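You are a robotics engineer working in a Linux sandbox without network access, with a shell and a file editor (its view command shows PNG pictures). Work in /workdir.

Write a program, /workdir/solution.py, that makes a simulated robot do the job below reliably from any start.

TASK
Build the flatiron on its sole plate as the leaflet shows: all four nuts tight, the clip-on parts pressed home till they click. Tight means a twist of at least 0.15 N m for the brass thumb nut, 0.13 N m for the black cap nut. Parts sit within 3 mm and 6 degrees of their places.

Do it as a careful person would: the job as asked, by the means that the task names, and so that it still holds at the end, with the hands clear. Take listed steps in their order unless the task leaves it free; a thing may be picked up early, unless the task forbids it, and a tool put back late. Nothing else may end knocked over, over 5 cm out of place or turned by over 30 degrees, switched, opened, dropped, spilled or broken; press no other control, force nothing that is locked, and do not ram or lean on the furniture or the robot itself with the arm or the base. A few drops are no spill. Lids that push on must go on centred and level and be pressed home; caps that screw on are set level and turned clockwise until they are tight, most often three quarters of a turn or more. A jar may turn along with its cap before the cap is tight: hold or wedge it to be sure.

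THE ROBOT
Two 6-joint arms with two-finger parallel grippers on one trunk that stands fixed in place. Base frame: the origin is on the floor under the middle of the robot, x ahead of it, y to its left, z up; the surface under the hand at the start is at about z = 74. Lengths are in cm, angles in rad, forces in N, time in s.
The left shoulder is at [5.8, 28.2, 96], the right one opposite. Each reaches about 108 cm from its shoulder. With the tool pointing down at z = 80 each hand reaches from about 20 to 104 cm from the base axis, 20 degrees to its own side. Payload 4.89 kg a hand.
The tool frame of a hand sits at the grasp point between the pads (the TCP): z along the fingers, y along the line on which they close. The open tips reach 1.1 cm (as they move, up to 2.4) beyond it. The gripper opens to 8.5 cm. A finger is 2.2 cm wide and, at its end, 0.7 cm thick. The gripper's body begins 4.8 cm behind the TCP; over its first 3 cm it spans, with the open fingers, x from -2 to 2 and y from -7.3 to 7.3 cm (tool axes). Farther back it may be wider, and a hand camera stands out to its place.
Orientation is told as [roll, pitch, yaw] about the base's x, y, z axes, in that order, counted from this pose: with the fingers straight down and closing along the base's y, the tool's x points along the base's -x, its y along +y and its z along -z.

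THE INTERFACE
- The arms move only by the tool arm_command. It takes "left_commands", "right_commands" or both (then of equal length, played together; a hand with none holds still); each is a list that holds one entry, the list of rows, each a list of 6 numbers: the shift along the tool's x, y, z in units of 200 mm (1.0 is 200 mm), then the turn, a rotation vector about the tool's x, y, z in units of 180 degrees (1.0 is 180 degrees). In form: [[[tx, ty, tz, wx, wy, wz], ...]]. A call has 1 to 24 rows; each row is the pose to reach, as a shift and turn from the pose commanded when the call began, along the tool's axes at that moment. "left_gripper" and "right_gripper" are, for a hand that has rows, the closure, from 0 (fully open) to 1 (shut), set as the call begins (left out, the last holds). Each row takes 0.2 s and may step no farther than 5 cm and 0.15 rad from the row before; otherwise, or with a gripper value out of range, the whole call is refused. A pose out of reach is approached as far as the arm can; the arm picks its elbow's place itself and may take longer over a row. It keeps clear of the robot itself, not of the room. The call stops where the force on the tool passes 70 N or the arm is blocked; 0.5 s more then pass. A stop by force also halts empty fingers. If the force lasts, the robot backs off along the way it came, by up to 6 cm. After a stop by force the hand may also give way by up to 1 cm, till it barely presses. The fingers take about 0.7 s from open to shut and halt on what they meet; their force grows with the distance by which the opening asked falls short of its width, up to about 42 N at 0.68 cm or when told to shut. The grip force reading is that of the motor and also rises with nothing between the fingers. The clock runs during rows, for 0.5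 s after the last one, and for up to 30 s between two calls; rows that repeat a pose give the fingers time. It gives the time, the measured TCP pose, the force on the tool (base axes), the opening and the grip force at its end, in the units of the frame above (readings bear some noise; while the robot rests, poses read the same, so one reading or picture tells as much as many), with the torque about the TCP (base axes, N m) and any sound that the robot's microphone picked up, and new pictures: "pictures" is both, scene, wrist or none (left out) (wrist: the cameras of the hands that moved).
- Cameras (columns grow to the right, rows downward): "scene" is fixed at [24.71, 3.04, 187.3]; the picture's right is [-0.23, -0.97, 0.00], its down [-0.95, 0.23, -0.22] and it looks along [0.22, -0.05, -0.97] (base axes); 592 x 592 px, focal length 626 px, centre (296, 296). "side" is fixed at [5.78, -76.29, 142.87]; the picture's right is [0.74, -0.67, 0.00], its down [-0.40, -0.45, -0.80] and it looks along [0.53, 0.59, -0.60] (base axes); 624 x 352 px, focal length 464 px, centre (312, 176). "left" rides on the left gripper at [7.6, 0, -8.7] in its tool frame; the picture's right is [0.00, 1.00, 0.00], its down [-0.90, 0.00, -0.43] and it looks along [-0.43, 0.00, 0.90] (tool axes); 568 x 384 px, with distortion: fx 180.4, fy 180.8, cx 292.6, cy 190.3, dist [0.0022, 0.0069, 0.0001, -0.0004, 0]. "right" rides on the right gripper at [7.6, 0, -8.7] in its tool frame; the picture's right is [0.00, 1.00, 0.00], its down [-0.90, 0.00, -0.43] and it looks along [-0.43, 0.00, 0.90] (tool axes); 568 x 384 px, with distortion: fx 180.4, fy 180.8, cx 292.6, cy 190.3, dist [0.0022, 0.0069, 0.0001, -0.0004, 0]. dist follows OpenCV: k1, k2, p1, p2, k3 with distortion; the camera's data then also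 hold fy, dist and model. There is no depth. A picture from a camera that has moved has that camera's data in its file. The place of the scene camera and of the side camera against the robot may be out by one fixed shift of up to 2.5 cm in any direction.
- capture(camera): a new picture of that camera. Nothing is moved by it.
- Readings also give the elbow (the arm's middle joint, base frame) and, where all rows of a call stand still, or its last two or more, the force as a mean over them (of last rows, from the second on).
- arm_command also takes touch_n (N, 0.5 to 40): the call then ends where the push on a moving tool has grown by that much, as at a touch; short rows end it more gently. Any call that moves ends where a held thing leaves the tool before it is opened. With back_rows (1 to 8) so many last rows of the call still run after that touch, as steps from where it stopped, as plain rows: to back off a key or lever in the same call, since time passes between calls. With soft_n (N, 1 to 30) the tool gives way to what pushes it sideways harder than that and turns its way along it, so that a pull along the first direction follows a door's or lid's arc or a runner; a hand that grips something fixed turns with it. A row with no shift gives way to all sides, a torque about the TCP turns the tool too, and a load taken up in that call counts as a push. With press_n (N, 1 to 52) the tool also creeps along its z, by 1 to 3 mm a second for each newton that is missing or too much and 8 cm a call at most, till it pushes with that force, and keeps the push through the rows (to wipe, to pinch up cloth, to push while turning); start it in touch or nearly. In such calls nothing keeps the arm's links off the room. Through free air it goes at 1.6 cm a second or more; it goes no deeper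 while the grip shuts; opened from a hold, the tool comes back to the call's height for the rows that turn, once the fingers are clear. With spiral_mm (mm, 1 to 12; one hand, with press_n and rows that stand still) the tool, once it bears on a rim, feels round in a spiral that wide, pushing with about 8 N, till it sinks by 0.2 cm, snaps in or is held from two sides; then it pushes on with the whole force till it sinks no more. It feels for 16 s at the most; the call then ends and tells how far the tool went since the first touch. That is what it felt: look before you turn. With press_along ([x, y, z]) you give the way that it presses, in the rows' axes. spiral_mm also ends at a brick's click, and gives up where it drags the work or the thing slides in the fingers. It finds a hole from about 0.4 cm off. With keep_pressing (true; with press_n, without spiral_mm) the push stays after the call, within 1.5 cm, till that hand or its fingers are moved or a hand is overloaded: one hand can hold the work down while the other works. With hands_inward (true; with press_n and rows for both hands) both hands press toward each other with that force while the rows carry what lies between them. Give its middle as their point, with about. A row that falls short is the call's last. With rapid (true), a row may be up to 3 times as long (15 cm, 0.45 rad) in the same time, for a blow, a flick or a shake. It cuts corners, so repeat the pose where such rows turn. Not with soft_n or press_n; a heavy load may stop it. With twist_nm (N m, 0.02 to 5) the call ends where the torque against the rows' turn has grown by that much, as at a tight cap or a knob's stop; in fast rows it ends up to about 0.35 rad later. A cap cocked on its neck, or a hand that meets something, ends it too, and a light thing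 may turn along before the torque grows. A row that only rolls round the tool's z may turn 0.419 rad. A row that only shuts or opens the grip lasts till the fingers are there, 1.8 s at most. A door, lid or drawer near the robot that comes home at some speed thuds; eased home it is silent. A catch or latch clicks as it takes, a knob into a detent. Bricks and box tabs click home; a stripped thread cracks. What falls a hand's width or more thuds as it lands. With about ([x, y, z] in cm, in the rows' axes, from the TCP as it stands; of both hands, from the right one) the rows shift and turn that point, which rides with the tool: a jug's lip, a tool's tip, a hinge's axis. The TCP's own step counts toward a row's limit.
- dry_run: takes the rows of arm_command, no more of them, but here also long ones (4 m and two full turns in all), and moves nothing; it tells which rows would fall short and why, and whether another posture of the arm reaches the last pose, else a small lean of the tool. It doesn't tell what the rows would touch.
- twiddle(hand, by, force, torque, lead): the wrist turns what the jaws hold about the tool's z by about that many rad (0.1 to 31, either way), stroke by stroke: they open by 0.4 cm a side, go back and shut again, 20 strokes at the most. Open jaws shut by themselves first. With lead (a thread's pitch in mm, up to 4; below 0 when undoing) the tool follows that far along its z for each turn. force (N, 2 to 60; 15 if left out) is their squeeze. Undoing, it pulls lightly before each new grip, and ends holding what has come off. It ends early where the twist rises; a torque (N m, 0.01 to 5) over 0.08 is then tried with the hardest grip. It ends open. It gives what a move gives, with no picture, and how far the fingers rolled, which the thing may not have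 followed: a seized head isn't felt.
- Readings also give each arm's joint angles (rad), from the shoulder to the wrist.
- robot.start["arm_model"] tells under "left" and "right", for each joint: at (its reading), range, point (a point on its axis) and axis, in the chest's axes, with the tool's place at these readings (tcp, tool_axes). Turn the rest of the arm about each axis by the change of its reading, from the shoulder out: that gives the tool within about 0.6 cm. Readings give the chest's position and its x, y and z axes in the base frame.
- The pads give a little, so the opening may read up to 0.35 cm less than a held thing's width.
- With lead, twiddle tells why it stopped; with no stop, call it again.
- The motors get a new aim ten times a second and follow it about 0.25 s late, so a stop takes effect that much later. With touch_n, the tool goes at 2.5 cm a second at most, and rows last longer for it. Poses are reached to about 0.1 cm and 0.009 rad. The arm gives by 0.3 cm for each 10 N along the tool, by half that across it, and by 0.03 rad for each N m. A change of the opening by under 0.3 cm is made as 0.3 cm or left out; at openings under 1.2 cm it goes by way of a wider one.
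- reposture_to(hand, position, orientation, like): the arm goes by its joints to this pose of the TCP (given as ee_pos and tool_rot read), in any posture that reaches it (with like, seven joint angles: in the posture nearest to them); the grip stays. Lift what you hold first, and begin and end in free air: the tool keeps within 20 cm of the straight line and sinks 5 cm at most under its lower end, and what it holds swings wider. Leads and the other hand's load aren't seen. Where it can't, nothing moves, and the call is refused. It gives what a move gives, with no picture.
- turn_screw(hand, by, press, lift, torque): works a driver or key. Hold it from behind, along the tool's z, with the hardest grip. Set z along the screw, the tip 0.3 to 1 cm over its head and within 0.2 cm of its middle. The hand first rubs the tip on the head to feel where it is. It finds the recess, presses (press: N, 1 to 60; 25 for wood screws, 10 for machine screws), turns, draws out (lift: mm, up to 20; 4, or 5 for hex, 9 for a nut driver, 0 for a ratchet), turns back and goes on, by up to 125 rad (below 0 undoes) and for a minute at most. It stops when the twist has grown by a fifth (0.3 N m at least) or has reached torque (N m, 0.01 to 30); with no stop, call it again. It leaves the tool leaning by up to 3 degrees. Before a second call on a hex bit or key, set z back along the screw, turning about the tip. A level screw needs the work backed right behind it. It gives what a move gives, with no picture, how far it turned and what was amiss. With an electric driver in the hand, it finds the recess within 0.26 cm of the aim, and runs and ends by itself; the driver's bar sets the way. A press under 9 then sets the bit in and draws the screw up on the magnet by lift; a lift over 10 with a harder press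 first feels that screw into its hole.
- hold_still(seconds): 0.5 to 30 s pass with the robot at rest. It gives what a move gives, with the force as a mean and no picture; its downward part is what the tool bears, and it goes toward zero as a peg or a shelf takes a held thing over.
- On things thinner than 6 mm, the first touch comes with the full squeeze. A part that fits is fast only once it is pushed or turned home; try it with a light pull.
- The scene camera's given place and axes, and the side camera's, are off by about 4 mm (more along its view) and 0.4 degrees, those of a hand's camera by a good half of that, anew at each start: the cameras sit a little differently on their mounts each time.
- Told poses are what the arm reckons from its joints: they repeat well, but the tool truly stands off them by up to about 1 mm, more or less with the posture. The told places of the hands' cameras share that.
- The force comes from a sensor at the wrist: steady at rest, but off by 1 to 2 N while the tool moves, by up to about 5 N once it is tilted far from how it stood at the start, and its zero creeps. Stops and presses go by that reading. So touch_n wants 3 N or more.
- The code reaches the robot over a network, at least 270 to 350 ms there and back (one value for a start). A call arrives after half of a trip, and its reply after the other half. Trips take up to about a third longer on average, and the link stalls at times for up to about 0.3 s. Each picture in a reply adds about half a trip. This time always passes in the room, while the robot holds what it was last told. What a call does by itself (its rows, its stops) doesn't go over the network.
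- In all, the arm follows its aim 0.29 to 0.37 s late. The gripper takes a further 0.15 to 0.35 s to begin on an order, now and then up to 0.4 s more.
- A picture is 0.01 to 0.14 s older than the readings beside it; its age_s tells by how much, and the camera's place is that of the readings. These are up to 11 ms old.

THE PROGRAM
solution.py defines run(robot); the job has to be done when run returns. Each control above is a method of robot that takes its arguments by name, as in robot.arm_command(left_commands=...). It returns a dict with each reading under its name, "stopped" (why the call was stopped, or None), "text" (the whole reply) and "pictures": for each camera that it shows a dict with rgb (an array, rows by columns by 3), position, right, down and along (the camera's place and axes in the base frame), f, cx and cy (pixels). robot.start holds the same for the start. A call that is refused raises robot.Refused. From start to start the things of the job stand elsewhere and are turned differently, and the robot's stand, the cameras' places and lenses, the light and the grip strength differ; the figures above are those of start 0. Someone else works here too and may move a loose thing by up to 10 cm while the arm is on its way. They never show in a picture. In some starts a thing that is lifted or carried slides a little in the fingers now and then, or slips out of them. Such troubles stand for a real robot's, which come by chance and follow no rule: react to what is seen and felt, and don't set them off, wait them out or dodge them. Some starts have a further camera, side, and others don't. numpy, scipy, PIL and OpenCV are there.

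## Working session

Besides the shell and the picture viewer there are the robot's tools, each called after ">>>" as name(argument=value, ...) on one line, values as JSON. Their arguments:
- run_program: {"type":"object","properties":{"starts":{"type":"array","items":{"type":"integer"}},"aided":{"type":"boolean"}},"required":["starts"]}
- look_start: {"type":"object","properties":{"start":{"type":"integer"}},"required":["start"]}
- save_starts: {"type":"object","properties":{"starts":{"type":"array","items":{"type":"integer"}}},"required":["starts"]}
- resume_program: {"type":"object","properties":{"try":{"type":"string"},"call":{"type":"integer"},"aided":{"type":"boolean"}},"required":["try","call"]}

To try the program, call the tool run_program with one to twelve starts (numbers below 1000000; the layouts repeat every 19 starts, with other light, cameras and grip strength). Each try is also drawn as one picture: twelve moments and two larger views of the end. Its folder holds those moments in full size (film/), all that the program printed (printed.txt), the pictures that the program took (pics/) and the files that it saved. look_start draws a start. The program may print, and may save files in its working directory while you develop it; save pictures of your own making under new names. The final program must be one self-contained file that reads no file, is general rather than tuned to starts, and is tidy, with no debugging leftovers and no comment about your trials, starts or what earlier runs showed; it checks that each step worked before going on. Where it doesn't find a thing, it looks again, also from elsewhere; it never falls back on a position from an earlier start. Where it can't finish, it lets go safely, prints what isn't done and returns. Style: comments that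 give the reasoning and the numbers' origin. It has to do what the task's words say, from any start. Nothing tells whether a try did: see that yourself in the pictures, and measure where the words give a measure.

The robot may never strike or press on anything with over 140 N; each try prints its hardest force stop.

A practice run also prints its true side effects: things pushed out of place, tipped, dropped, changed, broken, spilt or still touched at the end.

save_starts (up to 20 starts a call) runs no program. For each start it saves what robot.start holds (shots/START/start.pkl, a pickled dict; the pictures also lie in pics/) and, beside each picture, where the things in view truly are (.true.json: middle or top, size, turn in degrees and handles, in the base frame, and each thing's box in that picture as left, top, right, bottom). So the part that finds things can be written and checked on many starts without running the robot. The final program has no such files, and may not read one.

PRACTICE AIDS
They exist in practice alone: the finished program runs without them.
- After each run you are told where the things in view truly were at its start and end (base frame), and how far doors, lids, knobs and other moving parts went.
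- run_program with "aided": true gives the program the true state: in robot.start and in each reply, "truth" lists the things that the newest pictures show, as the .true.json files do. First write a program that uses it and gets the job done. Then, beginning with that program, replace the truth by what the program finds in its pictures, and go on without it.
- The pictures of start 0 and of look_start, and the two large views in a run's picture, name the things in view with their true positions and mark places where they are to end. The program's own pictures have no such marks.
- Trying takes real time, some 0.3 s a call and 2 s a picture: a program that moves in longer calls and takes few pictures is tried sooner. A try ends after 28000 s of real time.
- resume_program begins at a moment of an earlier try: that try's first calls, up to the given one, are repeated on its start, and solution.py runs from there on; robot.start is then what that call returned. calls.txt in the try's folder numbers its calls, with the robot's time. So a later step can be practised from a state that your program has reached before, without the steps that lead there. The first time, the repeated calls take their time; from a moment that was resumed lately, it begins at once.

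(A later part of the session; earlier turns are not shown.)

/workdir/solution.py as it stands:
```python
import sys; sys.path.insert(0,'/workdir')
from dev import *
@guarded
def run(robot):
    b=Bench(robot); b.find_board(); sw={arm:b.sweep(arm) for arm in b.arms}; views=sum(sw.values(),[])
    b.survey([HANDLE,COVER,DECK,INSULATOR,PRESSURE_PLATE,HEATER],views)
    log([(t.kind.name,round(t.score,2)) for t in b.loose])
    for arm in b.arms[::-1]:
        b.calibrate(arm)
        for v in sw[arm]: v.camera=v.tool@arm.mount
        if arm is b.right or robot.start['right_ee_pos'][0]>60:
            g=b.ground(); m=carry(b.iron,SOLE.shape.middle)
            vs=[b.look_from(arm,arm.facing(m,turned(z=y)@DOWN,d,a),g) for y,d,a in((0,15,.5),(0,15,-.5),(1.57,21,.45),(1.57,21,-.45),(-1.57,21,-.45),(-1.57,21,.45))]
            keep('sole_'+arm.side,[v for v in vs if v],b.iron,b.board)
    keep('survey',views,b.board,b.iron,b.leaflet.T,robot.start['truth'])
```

View /workdir/v/a.png

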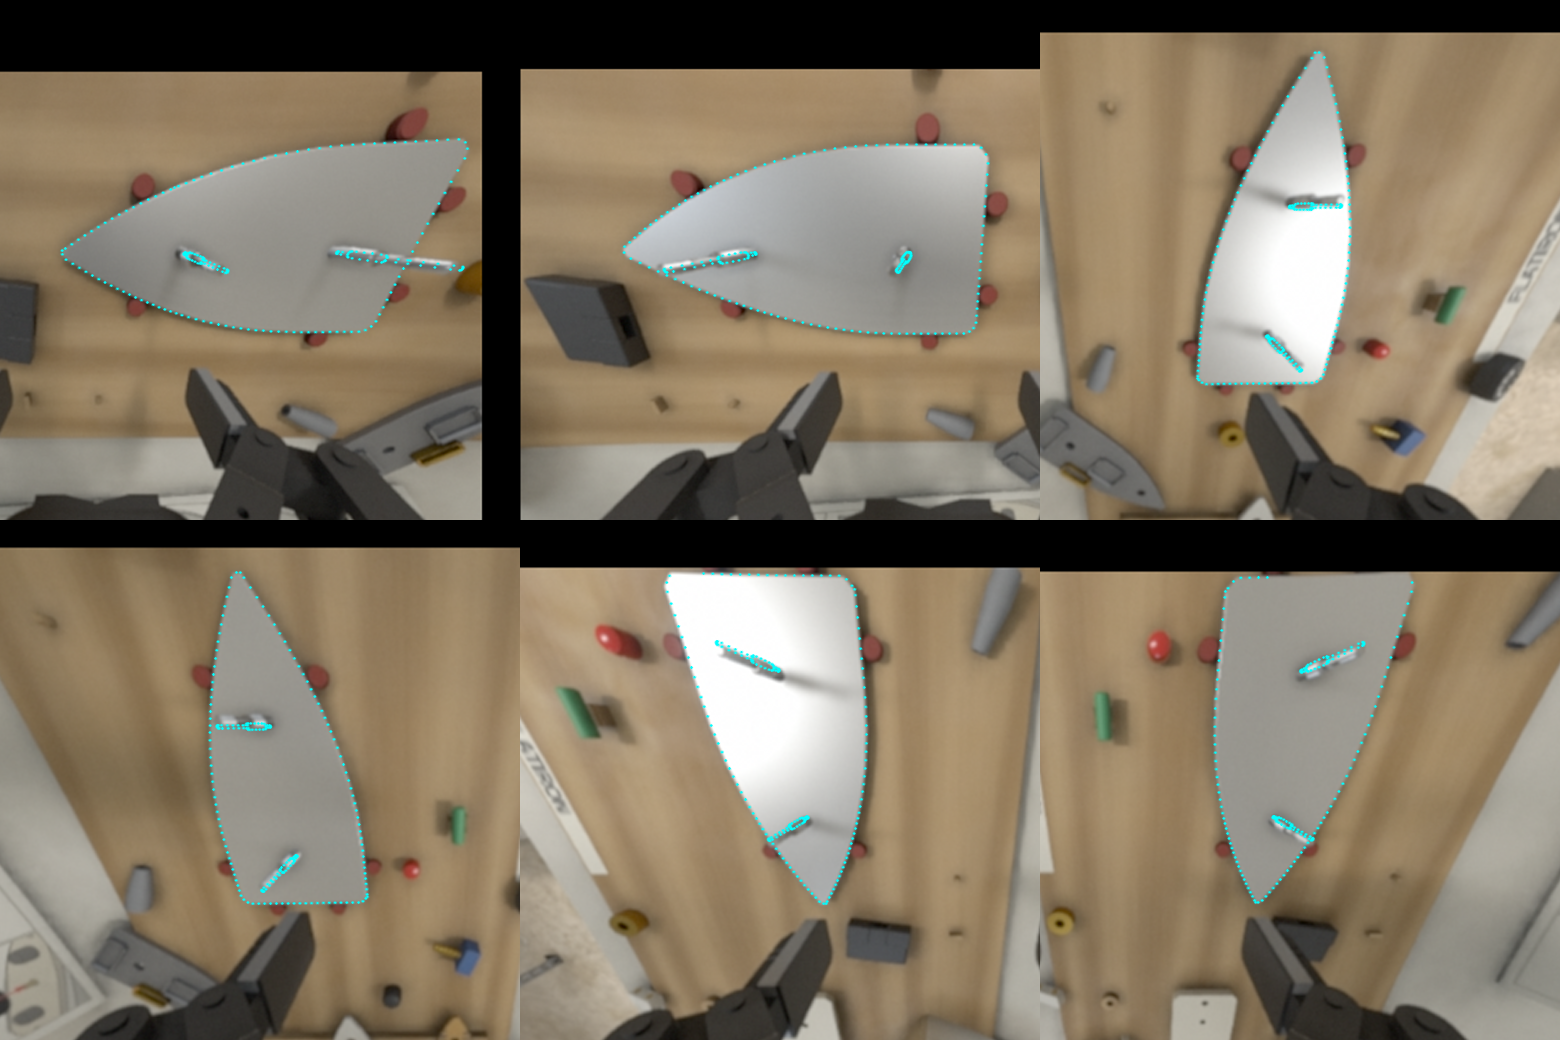

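```bash
cd /workdir && ls && wc -l src/*.py dev.py solution.py
```

```text
X18.pkl
__pycache__
calib2.py
calib3.py
calib_dims.py
cl.pkl
collector.py
data.py
dev.py
dims.py
dv.py
gt.pkl
mot.py
ov.py
pics
runs
shots
solution.py
src
start0
sv.pkl
sv2.pkl
t1.py
t10.py
t11.py
t12.py
t13.py
t14.py
t2.py
t3.py
t4.py
t5.py
t6.py
t7.py
t8.py
t9.py
up.py
v
  184 src/a_geo.py
  122 src/b_parts.py
  232 src/c_view.py
  277 src/d_find.py
  197 src/e_arm.py
  113 src/f_bench.py
   50 dev.py
   15 solution.py
 1190 total
```

```bash
cd /workdir && cat src/a_geo.py src/b_parts.py
```

```text
import copy
import functools
import itertools

import cv2
import numpy as np
from scipy.spatial import ConvexHull
from scipy.spatial.transform import Rotation

# ----------------------------------------------------------------------------
# Poses (4 x 4 matrices, cm and rad)
# ----------------------------------------------------------------------------

EX, EY, EZ = np.eye(3)
PI = np.pi
inv = np.linalg.inv
norm = np.linalg.norm


def unit(v):
    return v / np.maximum(norm(v, axis=-1, keepdims=True), 1e-9)


def pose(at=(0, 0, 0), turn=(0, 0, 0)):
    """A pose from a place and a rotation vector or matrix."""
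    T = np.eye(4)
    turn = np.asarray(turn, float)
    T[:3, :3] = turn if turn.ndim == 2 else cv2.Rodrigues(turn)[0]
    T[:3, 3] = at
    return T


def turned(x=0.0, y=0.0, z=0.0):
    return pose(turn=(x, y, z))


def rotvec(T):
    return Rotation.from_matrix(T[:3, :3]).as_rotvec()


def carry(T, points):
    return np.asarray(points, float) @ T[:3, :3].T + T[:3, 3]


def shifted(T, by):
    """T moved along the base axes."""
    return pose(by) @ T


def gap(A, B):
    """Distance and angle between two poses."""
    return norm(A[:3, 3] - B[:3, 3]), norm(rotvec(inv(A) @ B))


def between(A, B, s):
    T = A @ pose(turn=s * rotvec(inv(A) @ B))
    T[:3, 3] = (1 - s) * A[:3, 3] + s * B[:3, 3]
    return T


def heading(v):
    return np.arctan2(v[1], v[0])


def wrapped(angle):
    return (angle + PI) % (2 * PI) - PI


# ----------------------------------------------------------------------------
# Shapes: unions of convex pieces, with flat marks such as holes
# ----------------------------------------------------------------------------

def box(x, y, z, bevel=0.0):
    """Corners of a box given by three ranges; a bevel stands in for rounded edges."""
    lo, hi = np.array([x, y, z], float).T
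    signs = np.array(list(itertools.product((-1, 1), repeat=3)))
    half = (hi - lo) / 2
    if bevel:
        return np.vstack([(lo + hi) / 2 + signs * (half - bevel * (1 - e)) for e in np.eye(3)])
    return (lo + hi) / 2 + signs * half


def ring(radius, z, x=0.0, y=0.0, sides=24):
    a = (np.arange(sides) + 0.5) * 2 * PI / sides
    return np.c_[x + radius * np.cos(a), y + radius * np.sin(a), np.full(sides, z)]


def lathe(profile, x=0.0, y=0.0, sides=24):
    """Corners of a body of revolution from its (radius, height) pairs."""
    return np.vstack([ring(r, z, x, y, sides) for r, z in profile])


def iron_outline(rear, bend, tip, half, z, power=2.0, corner=0.5, nose=0.2):
    """The outline that all plates share: parallel from the heel to the bend, then curving to the nose."""
    u = np.linspace(0, 1, 11)
    x = np.r_[rear, rear + corner, bend + (tip - bend) * u]
    y = np.r_[half - corner, half, half - (half - nose) * u ** power]
    return np.c_[np.r_[x, x], np.r_[y, -y], np.full(2 * len(x), z)]


class Shape:
    """Holds the faces of convex pieces and sample points along their edges and marks.

    A mark is (loop of points, normal of the face that bears it, sign): the sign is -1 where the
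    inside is darker than the face and 1 where it is lighter.
    """

    def __init__(self, pieces, marks=(), creases=True):
        self.pieces = pieces
        self.corners = np.vstack(pieces)
        self.planes, volumes, edges, first = [], [], [], 0
        for points in pieces:
            hull = ConvexHull(points)
            faces = hull.equations
            volumes.append(hull.volume)
            self.planes.append(faces[np.unique(faces.round(5), axis=0, return_index=True)[1]])
            for i, (simplex, neighbours) in enumerate(zip(hull.simplices, hull.neighbors)):
                for k, j in enumerate(neighbours):
                    bend = faces[i, :3] @ faces[j, :3]
                    if j > i and bend < 0.99999:
                        a, b = np.delete(simplex, k) + first
                        n1, n2 = faces[i, :3], faces[j, :3]
                        edges.append((a, b, n1, n2, n1 + n2, creases and bend < 0.5, 0))
            first += len(points)
        for loop, normal, sign in marks:
            middle = loop.mean(0)
            for k in range(len(loop)):
                nxt = (k + 1) % len(loop)
                outward = (loop[k] + loop[nxt]) / 2 - middle
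                edges.append((first + k, first + nxt, normal, normal, outward, True, sign))
            first += len(loop)
        self.vertices = np.vstack(list(pieces) + [m[0] for m in marks])
        a, b, n1, n2, outward, sharp, sign = map(np.array, zip(*edges))
        length = norm(self.vertices[b] - self.vertices[a], axis=1)
        spacing = 0.1 + 0.06 * np.ptp(self.corners, axis=0).max() ** 0.6
        count = np.maximum(1, np.round(length / spacing)).astype(int)
        e = np.repeat(np.arange(len(a)), count)
        s = np.concatenate([(np.arange(n) + 0.5) / n for n in count])[:, None]
        self.ends = a[e], b[e], s  #DEV
        self.points = self.vertices[a[e]] * (1 - s) + self.vertices[b[e]] * s
        self.steps = (self.vertices[b[e]] - self.vertices[a[e]]) / count[e, None]
        self.n1, self.n2, self.outward = n1[e], n2[e], outward[e]
        self.sharp, self.sign = sharp[e], sign[e]
        self.middle = (self.corners.min(0) + self.corners.max(0)) / 2
        self.radius = norm(self.corners - self.middle, axis=1).max()
        self.centroid = np.average([p.mean(0) for p in pieces], axis=0, weights=volumes)

    def cloud(self):
        """Points on the edges and faces, about 0.3 cm apart."""
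        cloud = [self.corners, self.points]
        for points, faces in zip(self.pieces, self.planes):
            ticks = [np.linspace(a, b, int((b - a) / 0.3) + 2) for a, b in zip(points.min(0), points.max(0))]
            grid = np.stack(np.meshgrid(*ticks), -1).reshape(-1, 3)
            height = grid @ faces[:, :3].T + faces[:, 3]
            near = np.abs(height.max(1)) < 0.15
            cloud.append(grid[near] - faces[height[near].argmax(1), :3] * height[near].max(1, keepdims=True))
        cloud = np.vstack(cloud)
        return cloud[np.unique(np.round(cloud / 0.2), axis=0, return_index=True)[1]]

    def distance(self, points):
        """Distance from the surface, below 0 inside (a little short of the truth off the edges)."""
        return np.min([(points @ f[:, :3].T + f[:, 3]).max(1) for f in self.planes], axis=0)

    def hides(self, points, eye, margin=-0.02):
        """Whether the shape, grown by the margin, lies between each point and the eye."""
        hidden = np.zeros(len(points), bool)
        for f in self.planes:
            here = points @ f[:, :3].T + f[:, 3] - margin
            there = f[:, :3] @ eye + f[:, 3] - margin
            cross = here / np.where(np.abs(here - there) < 1e-9, 1e-9, here - there)
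            enter = np.where(here > 0, np.where(there > 0, 2, cross), 0).max(1)
            leave = np.where((here <= 0) & (there > 0), cross, 1).min(1)
            hidden |= enter < leave
        return hidden

    def seen_from(self, eye):
        """Indices of the samples that show from the eye, and which of them lie on the outline."""
        ray = eye - self.points
        f1, f2 = (ray * self.n1).sum(1) > 0, (ray * self.n2).sum(1) > 0
        i = np.flatnonzero((f1 != f2) | (f1 & self.sharp))
        if len(self.planes) > 1:
            i = i[~self.hides(self.points[i], eye)]
        return i, f1[i] != f2[i]

# ----------------------------------------------------------------------------
# The kit. Sizes in cm, measured in close pictures of the hand cameras. Each part has its origin
# in its bottom face, with x toward the iron's nose and z up once it is assembled.
# ----------------------------------------------------------------------------

TABLE_TOP = 74.0
BOARD_TOP = 74.87
SOLE_TOP = 75.67
STUD = 4.4  # the studs stand this far before and behind the spindle, which is the iron's origin


def hole(radius, z, x=0.0, y=0.0, facing=1, sign=-1):
    return ring(radius, z, x, y, 12), facing * EZ, sign


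def plate(rear, bend, tip, half, thickness):
    return np.vstack([iron_outline(rear, bend, tip, half, z) for z in (0, thickness)])


def stud_holes(radius, z):
    return [hole(radius, z, x) for x in (-STUD, STUD)]


def sole_outline(z):
    outline = iron_outline(-8.4, -3.09, 12.25, 5.0, z)
    outline[[0, 1, 13, 14], 1] *= 0.985  # the heel is a little narrower than the bend
    return outline


# Ways to lie on a level surface.
UPRIGHT = np.eye(4)
UPSIDE_DOWN = turned(x=PI)
X_UP = turned(y=-PI / 2)
Y_UP = turned(x=PI / 2)
Y_DOWN = turned(x=-PI / 2)


class Kind:
    """One kind of part.

    paints: the colour's name for each piece of the shape (the last one holds for the rest)
    rests:  the ways in which it may lie
    spin:   how often it looks the same in a turn about its z (0 for a round part)
    """

    def __init__(self, name, shape, paints, rests=(UPRIGHT,), spin=1):
        self.name, self.shape, self.paints, self.rests, self.spin = name, shape, paints, rests, spin
        self.large = shape.radius > 5
        self.two_faced = any(rest is UPSIDE_DOWN for rest in rests)


# The steel sides of the sole mirror the board, so only its top face serves for fitting.
SOLE = Kind('sole plate', Shape([np.vstack([sole_outline(0), sole_outline(-0.02)])]), ['steel'])
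HEATER = Kind('heating element', Shape([plate(-7.6, -2.1, 7.6, 3, 0.4)], stud_holes(0.43, 0.4)), ['copper'])
INSULATOR = Kind('insulating plate', HEATER.shape, ['cream'])
PRESSURE_PLATE = Kind('pressure plate', Shape(
    [plate(-7.6, -2.1, 7.6, 3, 0.6), box((-3.57, -0.43), (-2.87, -1.43), (0.5, 1.2))], stud_holes(0.43, 0.6)),
    ['iron'])
BRASS_NUT = Kind('brass nut', Shape([lathe([(1.08, 0), (1.08, 1.1)])], [hole(0.42, 1.1), hole(0.42, 0, facing=-1)]),
                 ['brass'], (UPRIGHT, X_UP), spin=0)
TERMINAL = Kind('terminal block', Shape(
    [box((-0.55, 0.55), (-1.7, 1.7), (0, 1.4))], [hole(0.3, 1.42, y=y) for y in (-0.85, 0.85)]),
    ['china'], (X_UP, UPRIGHT, UPSIDE_DOWN), spin=2)
FUSE = Kind('fuse', Shape([lathe([(0.36, -1.28), (0.44, -1.2), (0.44, 1.2), (0.36, 1.28)])]),
            ['green'], (X_UP,), spin=0)
THERMOSTAT = Kind('thermostat', Shape(
    [box((-1.275, 1.275), (-0.86, 0.86), (0, 1.36)), lathe([(0.275, 1.3), (0.275, 3.8)], sides=12)]),
    ['blue', 'brass'], (Y_UP, X_UP, UPRIGHT), spin=2)
COVER = Kind('cover', Shape(
    [np.vstack([iron_outline(-8.6, -3.54, 11.0, 4.82, 0), iron_outline(-8.4, -3.65, 10.18, 4.21, 3.5)])],
    stud_holes(0.28, 3.5) + [hole(0.43, 3.5)]), ['steel'])
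DECK = Kind('deck', Shape(
    [plate(-8, -0.15, 9.4, 3, 0.7)],
    stud_holes(0.28, 0.7) + [hole(0.43, 0.7), hole(0.28, 0.7, -7), hole(0.28, 0.7, 6.8)]), ['cream'])
CAP_NUT = Kind('cap nut', Shape(
    [lathe([(0.92, 0), (0.92, 1.15), (0.8, 1.42), (0.5, 1.58)])], [hole(0.26, 0, facing=-1)]),
    ['black'], (UPRIGHT, UPSIDE_DOWN, X_UP), spin=0)
# Ten white dots grow clockwise from the dial's x axis; the leaflet has the smallest toward the nose.
DIAL = Kind('dial', Shape(
    [lathe([(1.96, 0), (1.96, 1.3)])],
    [hole(0.1 + k / 60, 1.3, 1.25 * np.cos(0.56 * k), -1.25 * np.sin(0.56 * k), sign=1) for k in range(10)]),
    ['dotted'], (UPRIGHT, UPSIDE_DOWN, X_UP))
HANDLE = Kind('handle', Shape(
    [box((-4.67, 4.87), (-1.29, 1.29), (4.27, 5.97), 0.3),  # grip
     box((-7.68, 7.56), (-1.15, 1.15), (4.0, 5.45), 0.22),  # bar
     box((-7.7, -6.2), (-1.38, 1.38), (0, 4.55), 0.15),  # legs
     box((6.1, 7.5), (-0.97, 0.97), (0, 5), 0.15),
     box((-9.3, -7.5), (-1.18, 1.18), (0, 0.75)),  # foot, and its tab for the heel rest
     box((-8.81, -8.33), (-0.65, 0.65), (0.5, 1.96))]
    + [lathe([(0.29, 5), (0.29, 6.15)], x, sides=12) for x in (-6.6, 6.5)]  # pegs above and below
    + [lathe([(0.29, -0.6), (0.29, 0.5)], x, sides=12) for x in (-7, 6.8)], creases=False),
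    ['orange', 'cream'], (Y_UP, Y_DOWN, UPRIGHT))
LAMP = Kind('lamp', Shape([lathe([(0.66, 0), (0.66, 0.95), (0.49, 1.36)])], [hole(0.32, 0, facing=-1)]),
            ['red'], (UPRIGHT, X_UP, UPSIDE_DOWN), spin=0)
HEEL_REST = Kind('heel rest', Shape(
    [box((-0.7, 0.7), (-2.7, 2.7), (0, 3.6))],
    [(np.array([[x, y, 0] for x, y in ((-0.28, -0.8), (0.28, -0.8), (0.28, 0.8), (-0.28, 0.8))]), -EZ, -1)]),
    ['black'], (X_UP, UPRIGHT, UPSIDE_DOWN), spin=2)
CORD_GUARD = Kind('cord guard', Shape([lathe([(0.8, 0), (0.8, 1.29), (0.5, 3.6)])], [hole(0.32, 0, facing=-1)]),
                  ['slate'], (X_UP, UPRIGHT, UPSIDE_DOWN), spin=0)

# The board, with its origin in the middle of its top face and its long side along y. On it are two
# rails for the plates, two for the deck, a cradle for the fuse, two sockets for the handle, two
# small pegs and the six posts that keep the sole plate in place.
BOARD = Kind('board', Shape([box((-17, 17), (-43, 43), (-0.02, 0))]), ['wood'])
POSTS = [lathe([(0.65, 0), (0.65, 0.7)], x, y, 12)
         for x, y in ((7.2, 6.45), (4.05, 10.1), (-0.95, 10.1), (-4.15, 6.45), (4.9, -6.1), (-1.8, -6.05))]
SOCKETS = [lathe([(0.9, 0), (0.9, 0.75)], -11.5, y, 12) for y in (-22.25, -36.1)]
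FITTINGS = Shape(
    [box((-14.3, 13.5), (y - 0.45, y + 0.45), (0, 0.93)) for y in (26.05, 36.15)]
    + [box((-4.2, -0.2), (y - 0.45, y + 0.45), (0, 0.93)) for y in (-22.2, -33.2)]
    + [box((-11.2, -9.8), (2.3, 3.6), (0, 0.85)), box((12.25, 12.75), (-14.7, -13.4), (0, 1.2))]
    + [lathe([(0.25, 0), (0.25, 0.8)], 12.5, -8.55, 6)] + SOCKETS + POSTS)
# The red posts look like the lamp, and the sockets like brass nuts.
DECOYS = {LAMP: Shape(POSTS), BRASS_NUT: Shape(SOCKETS)}
SOLE_ON_BOARD = pose((1.6, 0.65, SOLE_TOP - BOARD_TOP), (0, 0, -PI / 2))
STUDS = Kind('studs', Shape([lathe([(0.23, 0), (0.23, 5.2)], x, sides=8) for x in (-STUD, STUD)]), ['steel'])

# The leaflet is an A3 sheet that leans back by 27 degrees; its origin is in the middle of its foot.
LEAFLET = Kind('leaflet', Shape(
    [np.array([(x, y, z) for x, z in ((0, 0), (13.5, 26.5), (15, 0)) for y in (-21.5, 21.5)])]), ['china'])
```

```bash
cd /workdir && cat src/c_view.py
```

```text
# ----------------------------------------------------------------------------
# Pictures, and fitting shapes to their edges
# ----------------------------------------------------------------------------

# Brightness and two colour differences. Colour counts double, as shadows change it less.
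CHANNELS = np.array([[1 / 3, 1 / 3, 1 / 3], [2, -2, 0], [1, 1, -2]], np.float32)


# Colours are told as the logarithms of brightness, red over green and green over blue, each less
# that of the board's wood in the same picture, which takes out exposure and cast. For each paint:
# its top faces, its side faces, and the spread about them.
TONES = np.array([[1 / 3, 1 / 3, 1 / 3], [1, -1, 0], [0, 1, -1]], np.float32)
PAINTS = {
    'wood': ((0, 0, 0), (-0.5, 0, 0), (0.3, 0.04, 0.06)),
    'copper': ((0.0, 0.045, 0.16), (-0.3, 0.03, 0.12), (0.3, 0.03, 0.055)),
    'brass': ((-0.15, 0.05, 0.58), (-0.75, 0.18, 0.75), (0.42, 0.08, 0.17)),
    'black': ((-0.75, -0.21, -0.36), (-1.1, -0.1, -0.22), (0.23, 0.05, 0.06)),
    'dotted': ((-0.75, -0.21, -0.36), (-1.1, -0.1, -0.22), (0.27, 0.05, 0.06)),
    'iron': ((-0.16, -0.21, -0.34), (-0.5, -0.18, -0.3), (0.16, 0.04, 0.05)),
    'slate': ((0, -0.23, -0.38), (-0.35, -0.21, -0.34), (0.16, 0.03, 0.04)),
    'steel': ((0.28, -0.21, -0.33), (0.5, -0.21, -0.33), (0.13, 0.035, 0.045)),
    'cream': ((0.56, -0.2, -0.28), (0.12, -0.165, -0.24), (0.14, 0.035, 0.05)),
    'china': ((0.72, -0.22, -0.33), (0.1, -0.15, -0.26), (0.11, 0.035, 0.05)),
    'orange': ((0, 0.36, 0.31), (-0.3, 0.36, 0.35), (0.2, 0.07, 0.12)),
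    'red': ((-0.28, 0.9, -0.24), (-0.65, 0.85, -0.05), (0.25, 0.2, 0.11)),
    'green': ((-0.07, -0.76, 0), (-0.45, -0.72, 0.06), (0.25, 0.14, 0.08)),
    'blue': ((-0.16, -0.49, -0.74), (-0.6, -0.36, -0.66), (0.2, 0.08, 0.1)),
}
PATTERNS = {'copper': 9, 'dotted': 5}  # pixels of zigzag or white dot that have to be bridged


def lookup(image, uv):
    """The image's values at pixel positions given in an array of any shape."""
    size = uv.shape[:-1] + image.shape[2:]
    if not uv.size:
        return np.zeros(size)
    grid = uv.reshape(-1, uv.shape[-2], 2).astype(np.float32)
    return cv2.remap(image, grid, None, cv2.INTER_LINEAR, borderMode=cv2.BORDER_REPLICATE).reshape(size)


class View:
    """A picture with its camera's pose. `screens` are (shape, pose) pairs that may hide things."""

    def __init__(self, picture, camera, screens=()):
        self.rgb = np.asarray(picture['rgb'], np.float32)
        self.focal = np.array([picture['f'], picture.get('fy', picture['f'])])
        self.centre = np.array([picture['cx'], picture['cy']]) - 0.5
        self.lens = picture.get('dist', np.zeros(5))
        self.camera = camera
        self.screens = list(screens)
        self.tones = np.log(self.rgb + 8) @ TONES.T
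        self.wood = self.find_wood()
        self.likenesses = {}

    def find_wood(self):
        """The board's tone: the commonest one among the pixels of a brownish hue."""
        tones = cv2.resize(self.tones, None, fx=0.2, fy=0.2, interpolation=cv2.INTER_AREA).reshape(-1, 3)
        wood = np.array([4.55, 0.26, 0.41], np.float32)
        for reach in (0.16, 0.08, 0.06):
            near = (norm(tones[:, 1:] - wood[1:], axis=1) < reach) & (tones[:, 0] > 3.6)
            if near.sum() > 20:
                wood = np.median(tones[near], axis=0)
        return wood

    def behind(self, screens):
        """The same picture with more screens."""
        view = copy.copy(self)
        view.screens = self.screens + list(screens)
        return view

    def likeness(self, *paints):
        """A picture of how well each pixel goes with any of the paints, from 0 to 1."""
        for paint in set(paints) - set(self.likenesses):
            top, side, spread = np.array(PAINTS[paint], np.float32)
            misfits = (np.square(self.tones - (self.wood + tone)) @ spread ** -2 for tone in (top, side))
            like = np.maximum(*(w / (1 + m / 8) ** 2 for w, m in zip((1, 0.6), misfits)))
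            self.likenesses[paint] = cv2.morphologyEx(like, cv2.MORPH_CLOSE, np.ones((PATTERNS.get(paint, 1),) * 2))
        return functools.reduce(np.maximum, (self.likenesses[paint] for paint in paints))

    @property
    def eye(self):
        return self.camera[:3, 3]

    def project(self, points):
        q = (points - self.eye) @ self.camera[:3, :3]
        xy = q[..., :2] / np.maximum(q[..., 2:], 0.1)
        x, y = np.clip(xy[..., 0], -2, 2), np.clip(xy[..., 1], -2, 2)
        k1, k2, p1, p2, _ = self.lens
        r2 = np.minimum(x * x + y * y, 4)  # the lens model holds only within the picture
        skew = np.stack([2 * p1 * x * y + p2 * (r2 + 2 * x * x), p1 * (r2 + 2 * y * y) + 2 * p2 * x * y], -1)
        return (xy * (1 + k1 * r2 + k2 * r2 * r2)[..., None] + skew) * self.focal + self.centre

    def uncovered(self, shapes, grown=3):
        """A mask that is 0 where the screens and these further (shape, pose) pairs show."""
        mask = np.ones(self.rgb.shape[:2], np.float32)
        for shape, T in self.screens + list(shapes):
            for points in shape.pieces:
                points = carry(T, points)
                depth = (points - self.eye) @ self.camera[:3, 2]
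                if depth.min() < 3:  # cut off what lies behind the camera
                    a, b = np.nonzero((depth < 3)[:, None] & (depth >= 3))
                    s = ((3 - depth[a]) / (depth[b] - depth[a]))[:, None]
                    points = np.vstack([points[depth >= 3], points[a] * (1 - s) + points[b] * s])
                if len(points):
                    cv2.fillConvexPoly(mask, cv2.convexHull(np.rint(self.project(points)).astype(np.int32)), 0)
        return cv2.erode(mask, np.ones((grown, grown)))

    def sees(self, points, border=3):
        uv = self.project(points)
        ok = ((uv > border) & (uv < np.array(self.rgb.shape[1::-1]) - 1 - border)).all(1)
        for shape, T in self.screens:
            if ok.any():
                back = inv(T)
                ok[ok] = ~shape.hides(carry(back, points[ok]), carry(back, self.eye), 0.08)
        return ok


class Edges:
    """For each sample of a shape that shows in the views, the edge strength across it (half-pixel steps)."""

    def __init__(self, kind, T, views, reach):
        span = np.arange(-2 * reach - 4, 2 * reach + 5) / 2
        found = zip(*(self.read(kind, T, view, span) for view in views))
        self.index, self.outline, self.points, self.slope, self.length, profile, like = map(np.concatenate, found)
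        change = profile[:, 4:] + profile[:, 3:-1] - profile[:, 1:-3] - profile[:, :-4]
        level = profile[:, :, 0].mean(1, keepdims=True) + 20
        sign = kind.shape.sign[self.index, None]
        e = np.where(sign == 0, norm(change, axis=2), np.maximum(-sign * change[..., 0], 0)) / level / 2
        lo, mid, hi = e[:, :-2], e[:, 1:-1], e[:, 2:]
        self.offsets = span[3:-3] + 0.25 * np.clip((hi - lo) / np.maximum(2 * mid - lo - hi, 1e-6), -1, 1)
        # Grain and the board's figure stay below a contrast of about 0.12.
        self.clear = mid ** 2 / (mid ** 2 + 0.12 ** 2) * (mid >= lo) * (mid > hi)
        # An outline counts fully only with the part's own colour 1.5 pixels inside it.
        self.clear *= np.where(self.outline[:, None], np.minimum(0.25 + 1.8 * like[:, :-6], 1), 1)
        self.appeal = self.clear * mid ** 0.3

    @staticmethod
    def read(kind, T, view, span):
        """Index, outline flag, place, pixels outward per cm of shift, length and profiles of the samples."""
        shape = kind.shape
        i, outline = shape.seen_from(carry(inv(T), view.eye))
        points = carry(T, shape.points[i])
        ok = view.sees(points)
        i, outline, points = i[ok], outline[ok], points[ok]
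        uv = view.project(points[:, None] + 0.01 * np.eye(4, 3, -1))
        slope = (uv[:, 1:] - uv[:, :1]) / 0.01
        along = np.einsum('ij,ijk->ik', shape.steps[i] @ T[:3, :3].T, slope)
        length = np.minimum(norm(along, axis=1), 4.0)
        along = unit(along)
        across = along[:, ::-1] * [1, -1]
        slope = np.einsum('ijk,ik->ij', slope, across)
        side = np.where((slope * (shape.outward[i] @ T[:3, :3].T)).sum(1) < 0, -1, 1)[:, None]
        line = uv[:, :1] + span[:, None] * (side * across)[:, None]
        profile = lookup(view.rgb, line + np.multiply.outer([-1, 0, 1], along)[:, :, None]).mean(0) @ CHANNELS.T
        return i, outline, points, side * slope, length, profile, lookup(view.likeness(*kind.paints), line)

    def nearest(self, width, expected=0.0):
        """Offset (pixels) and clearness (0 to 1) of the best edge near where each sample is expected."""
        miss = (self.offsets - np.reshape(expected, (-1, 1))) / width
        best = np.argmax(self.appeal / (1 + miss ** 2), axis=1)
        rows = np.arange(len(best))
        return self.offsets[rows, best], self.clear[rows, best]

    def support(self):
        """How well the picture bears out each sample, from 0 to 1."""
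        return (self.clear * np.exp(-(self.offsets / 0.9) ** 2)).max(1)

    def motion(self, centre, axes):
        """Pixels outward for each turn about the axes through the centre, and for each shift along them."""
        return np.c_[np.cross(self.points - centre, self.slope) @ axes, self.slope @ axes]


# How far a fit may move a pose: three turns (rad), then three shifts (cm).
FREE = (0.5, 0.5, 0.5, 1, 1, 1)
LEVEL = (1e-4, 1e-4, 0.5, 1, 1, 1e-3)


def nudged(T, centre, axes, step):
    return pose(centre + axes @ step[3:], axes @ step[:3]) @ pose(-centre) @ T


def trust(miss, width):
    """Weight of a pixel of edge; stray edges get next to none."""
    return 1 / (1 + (2 * miss / width) ** 2) ** 2


def fit(kind, T, views, slack=FREE, reaches=(6, 3, 2), axes=np.eye(3)):
    """Moves the pose until the shape's edges lie on those in the views, searching ever closer."""
    stiffness = np.diag(1 / np.square(slack))
    moved = np.zeros(6)
    for reach in reaches:
        edges = Edges(kind, T, views, reach)
        centre = carry(T, kind.shape.middle)
        J = edges.motion(centre, axes)
        step = np.zeros(6)
        for width in reach * np.array([0.9, 0.65, 0.45]):
            offset, clear = edges.nearest(width, J @ step)
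            weight = clear * edges.length * trust(offset - J @ step, width) / width
            step = np.linalg.solve(J.T @ (J * weight[:, None]) + stiffness, J.T @ (weight * offset) - stiffness @ moved)
        T = nudged(T, centre, axes, step)
        moved += step
    return T


def slide(kind, T, views, far, reach=10):
    """Tries a grid of shifts and small turns and gives the pose under which most edges are met, and their share."""
    edges = Edges(kind, T, views, reach)
    if not edges.outline.any():
        return T, 0.0
    centre = carry(T, kind.shape.middle)
    some = slice(None, None, len(edges.index) // 150 + 1)
    shifts = np.linspace(-far, far, 9)
    turns = (-0.1, -0.05, 0, 0.05, 0.1) if kind.large else (0,)
    lifts = (-0.5, -0.25, 0, 0.25, 0.5) if len(views) > 1 else (0,)
    steps = np.stack(np.meshgrid(0, 0, turns, shifts, shifts, lifts), -1).reshape(-1, 6)
    near = cv2.dilate(edges.clear[some], np.ones((1, 3)))
    near = np.pad(cv2.blur(near, (3, 1)), ((0, 0), (1, 1)))
    columns = np.rint(2 * edges.motion(centre, np.eye(3))[some] @ steps.T).astype(int) + near.shape[1] // 2
    length = edges.length[some]
    met = length @ np.take_along_axis(near, np.clip(columns, 0, near.shape[1] - 1), 1) / length.sum()
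    return nudged(T, centre, np.eye(3), steps[met.argmax()]), met.max()


def agreement(kind, T, views):
    """The share of the outline that the views bear out; holes and creases add to it or take from it."""
    edges = Edges(kind, T, views, 2)
    support, outline = edges.support(), edges.outline
    marks = kind.shape.sign[edges.index] != 0
    gain = np.where(outline, support, np.where(marks, support - 0.35, 0.5 * (support - 0.2)))
    return gain @ edges.length / (edges.length[outline].sum() + 3)
```

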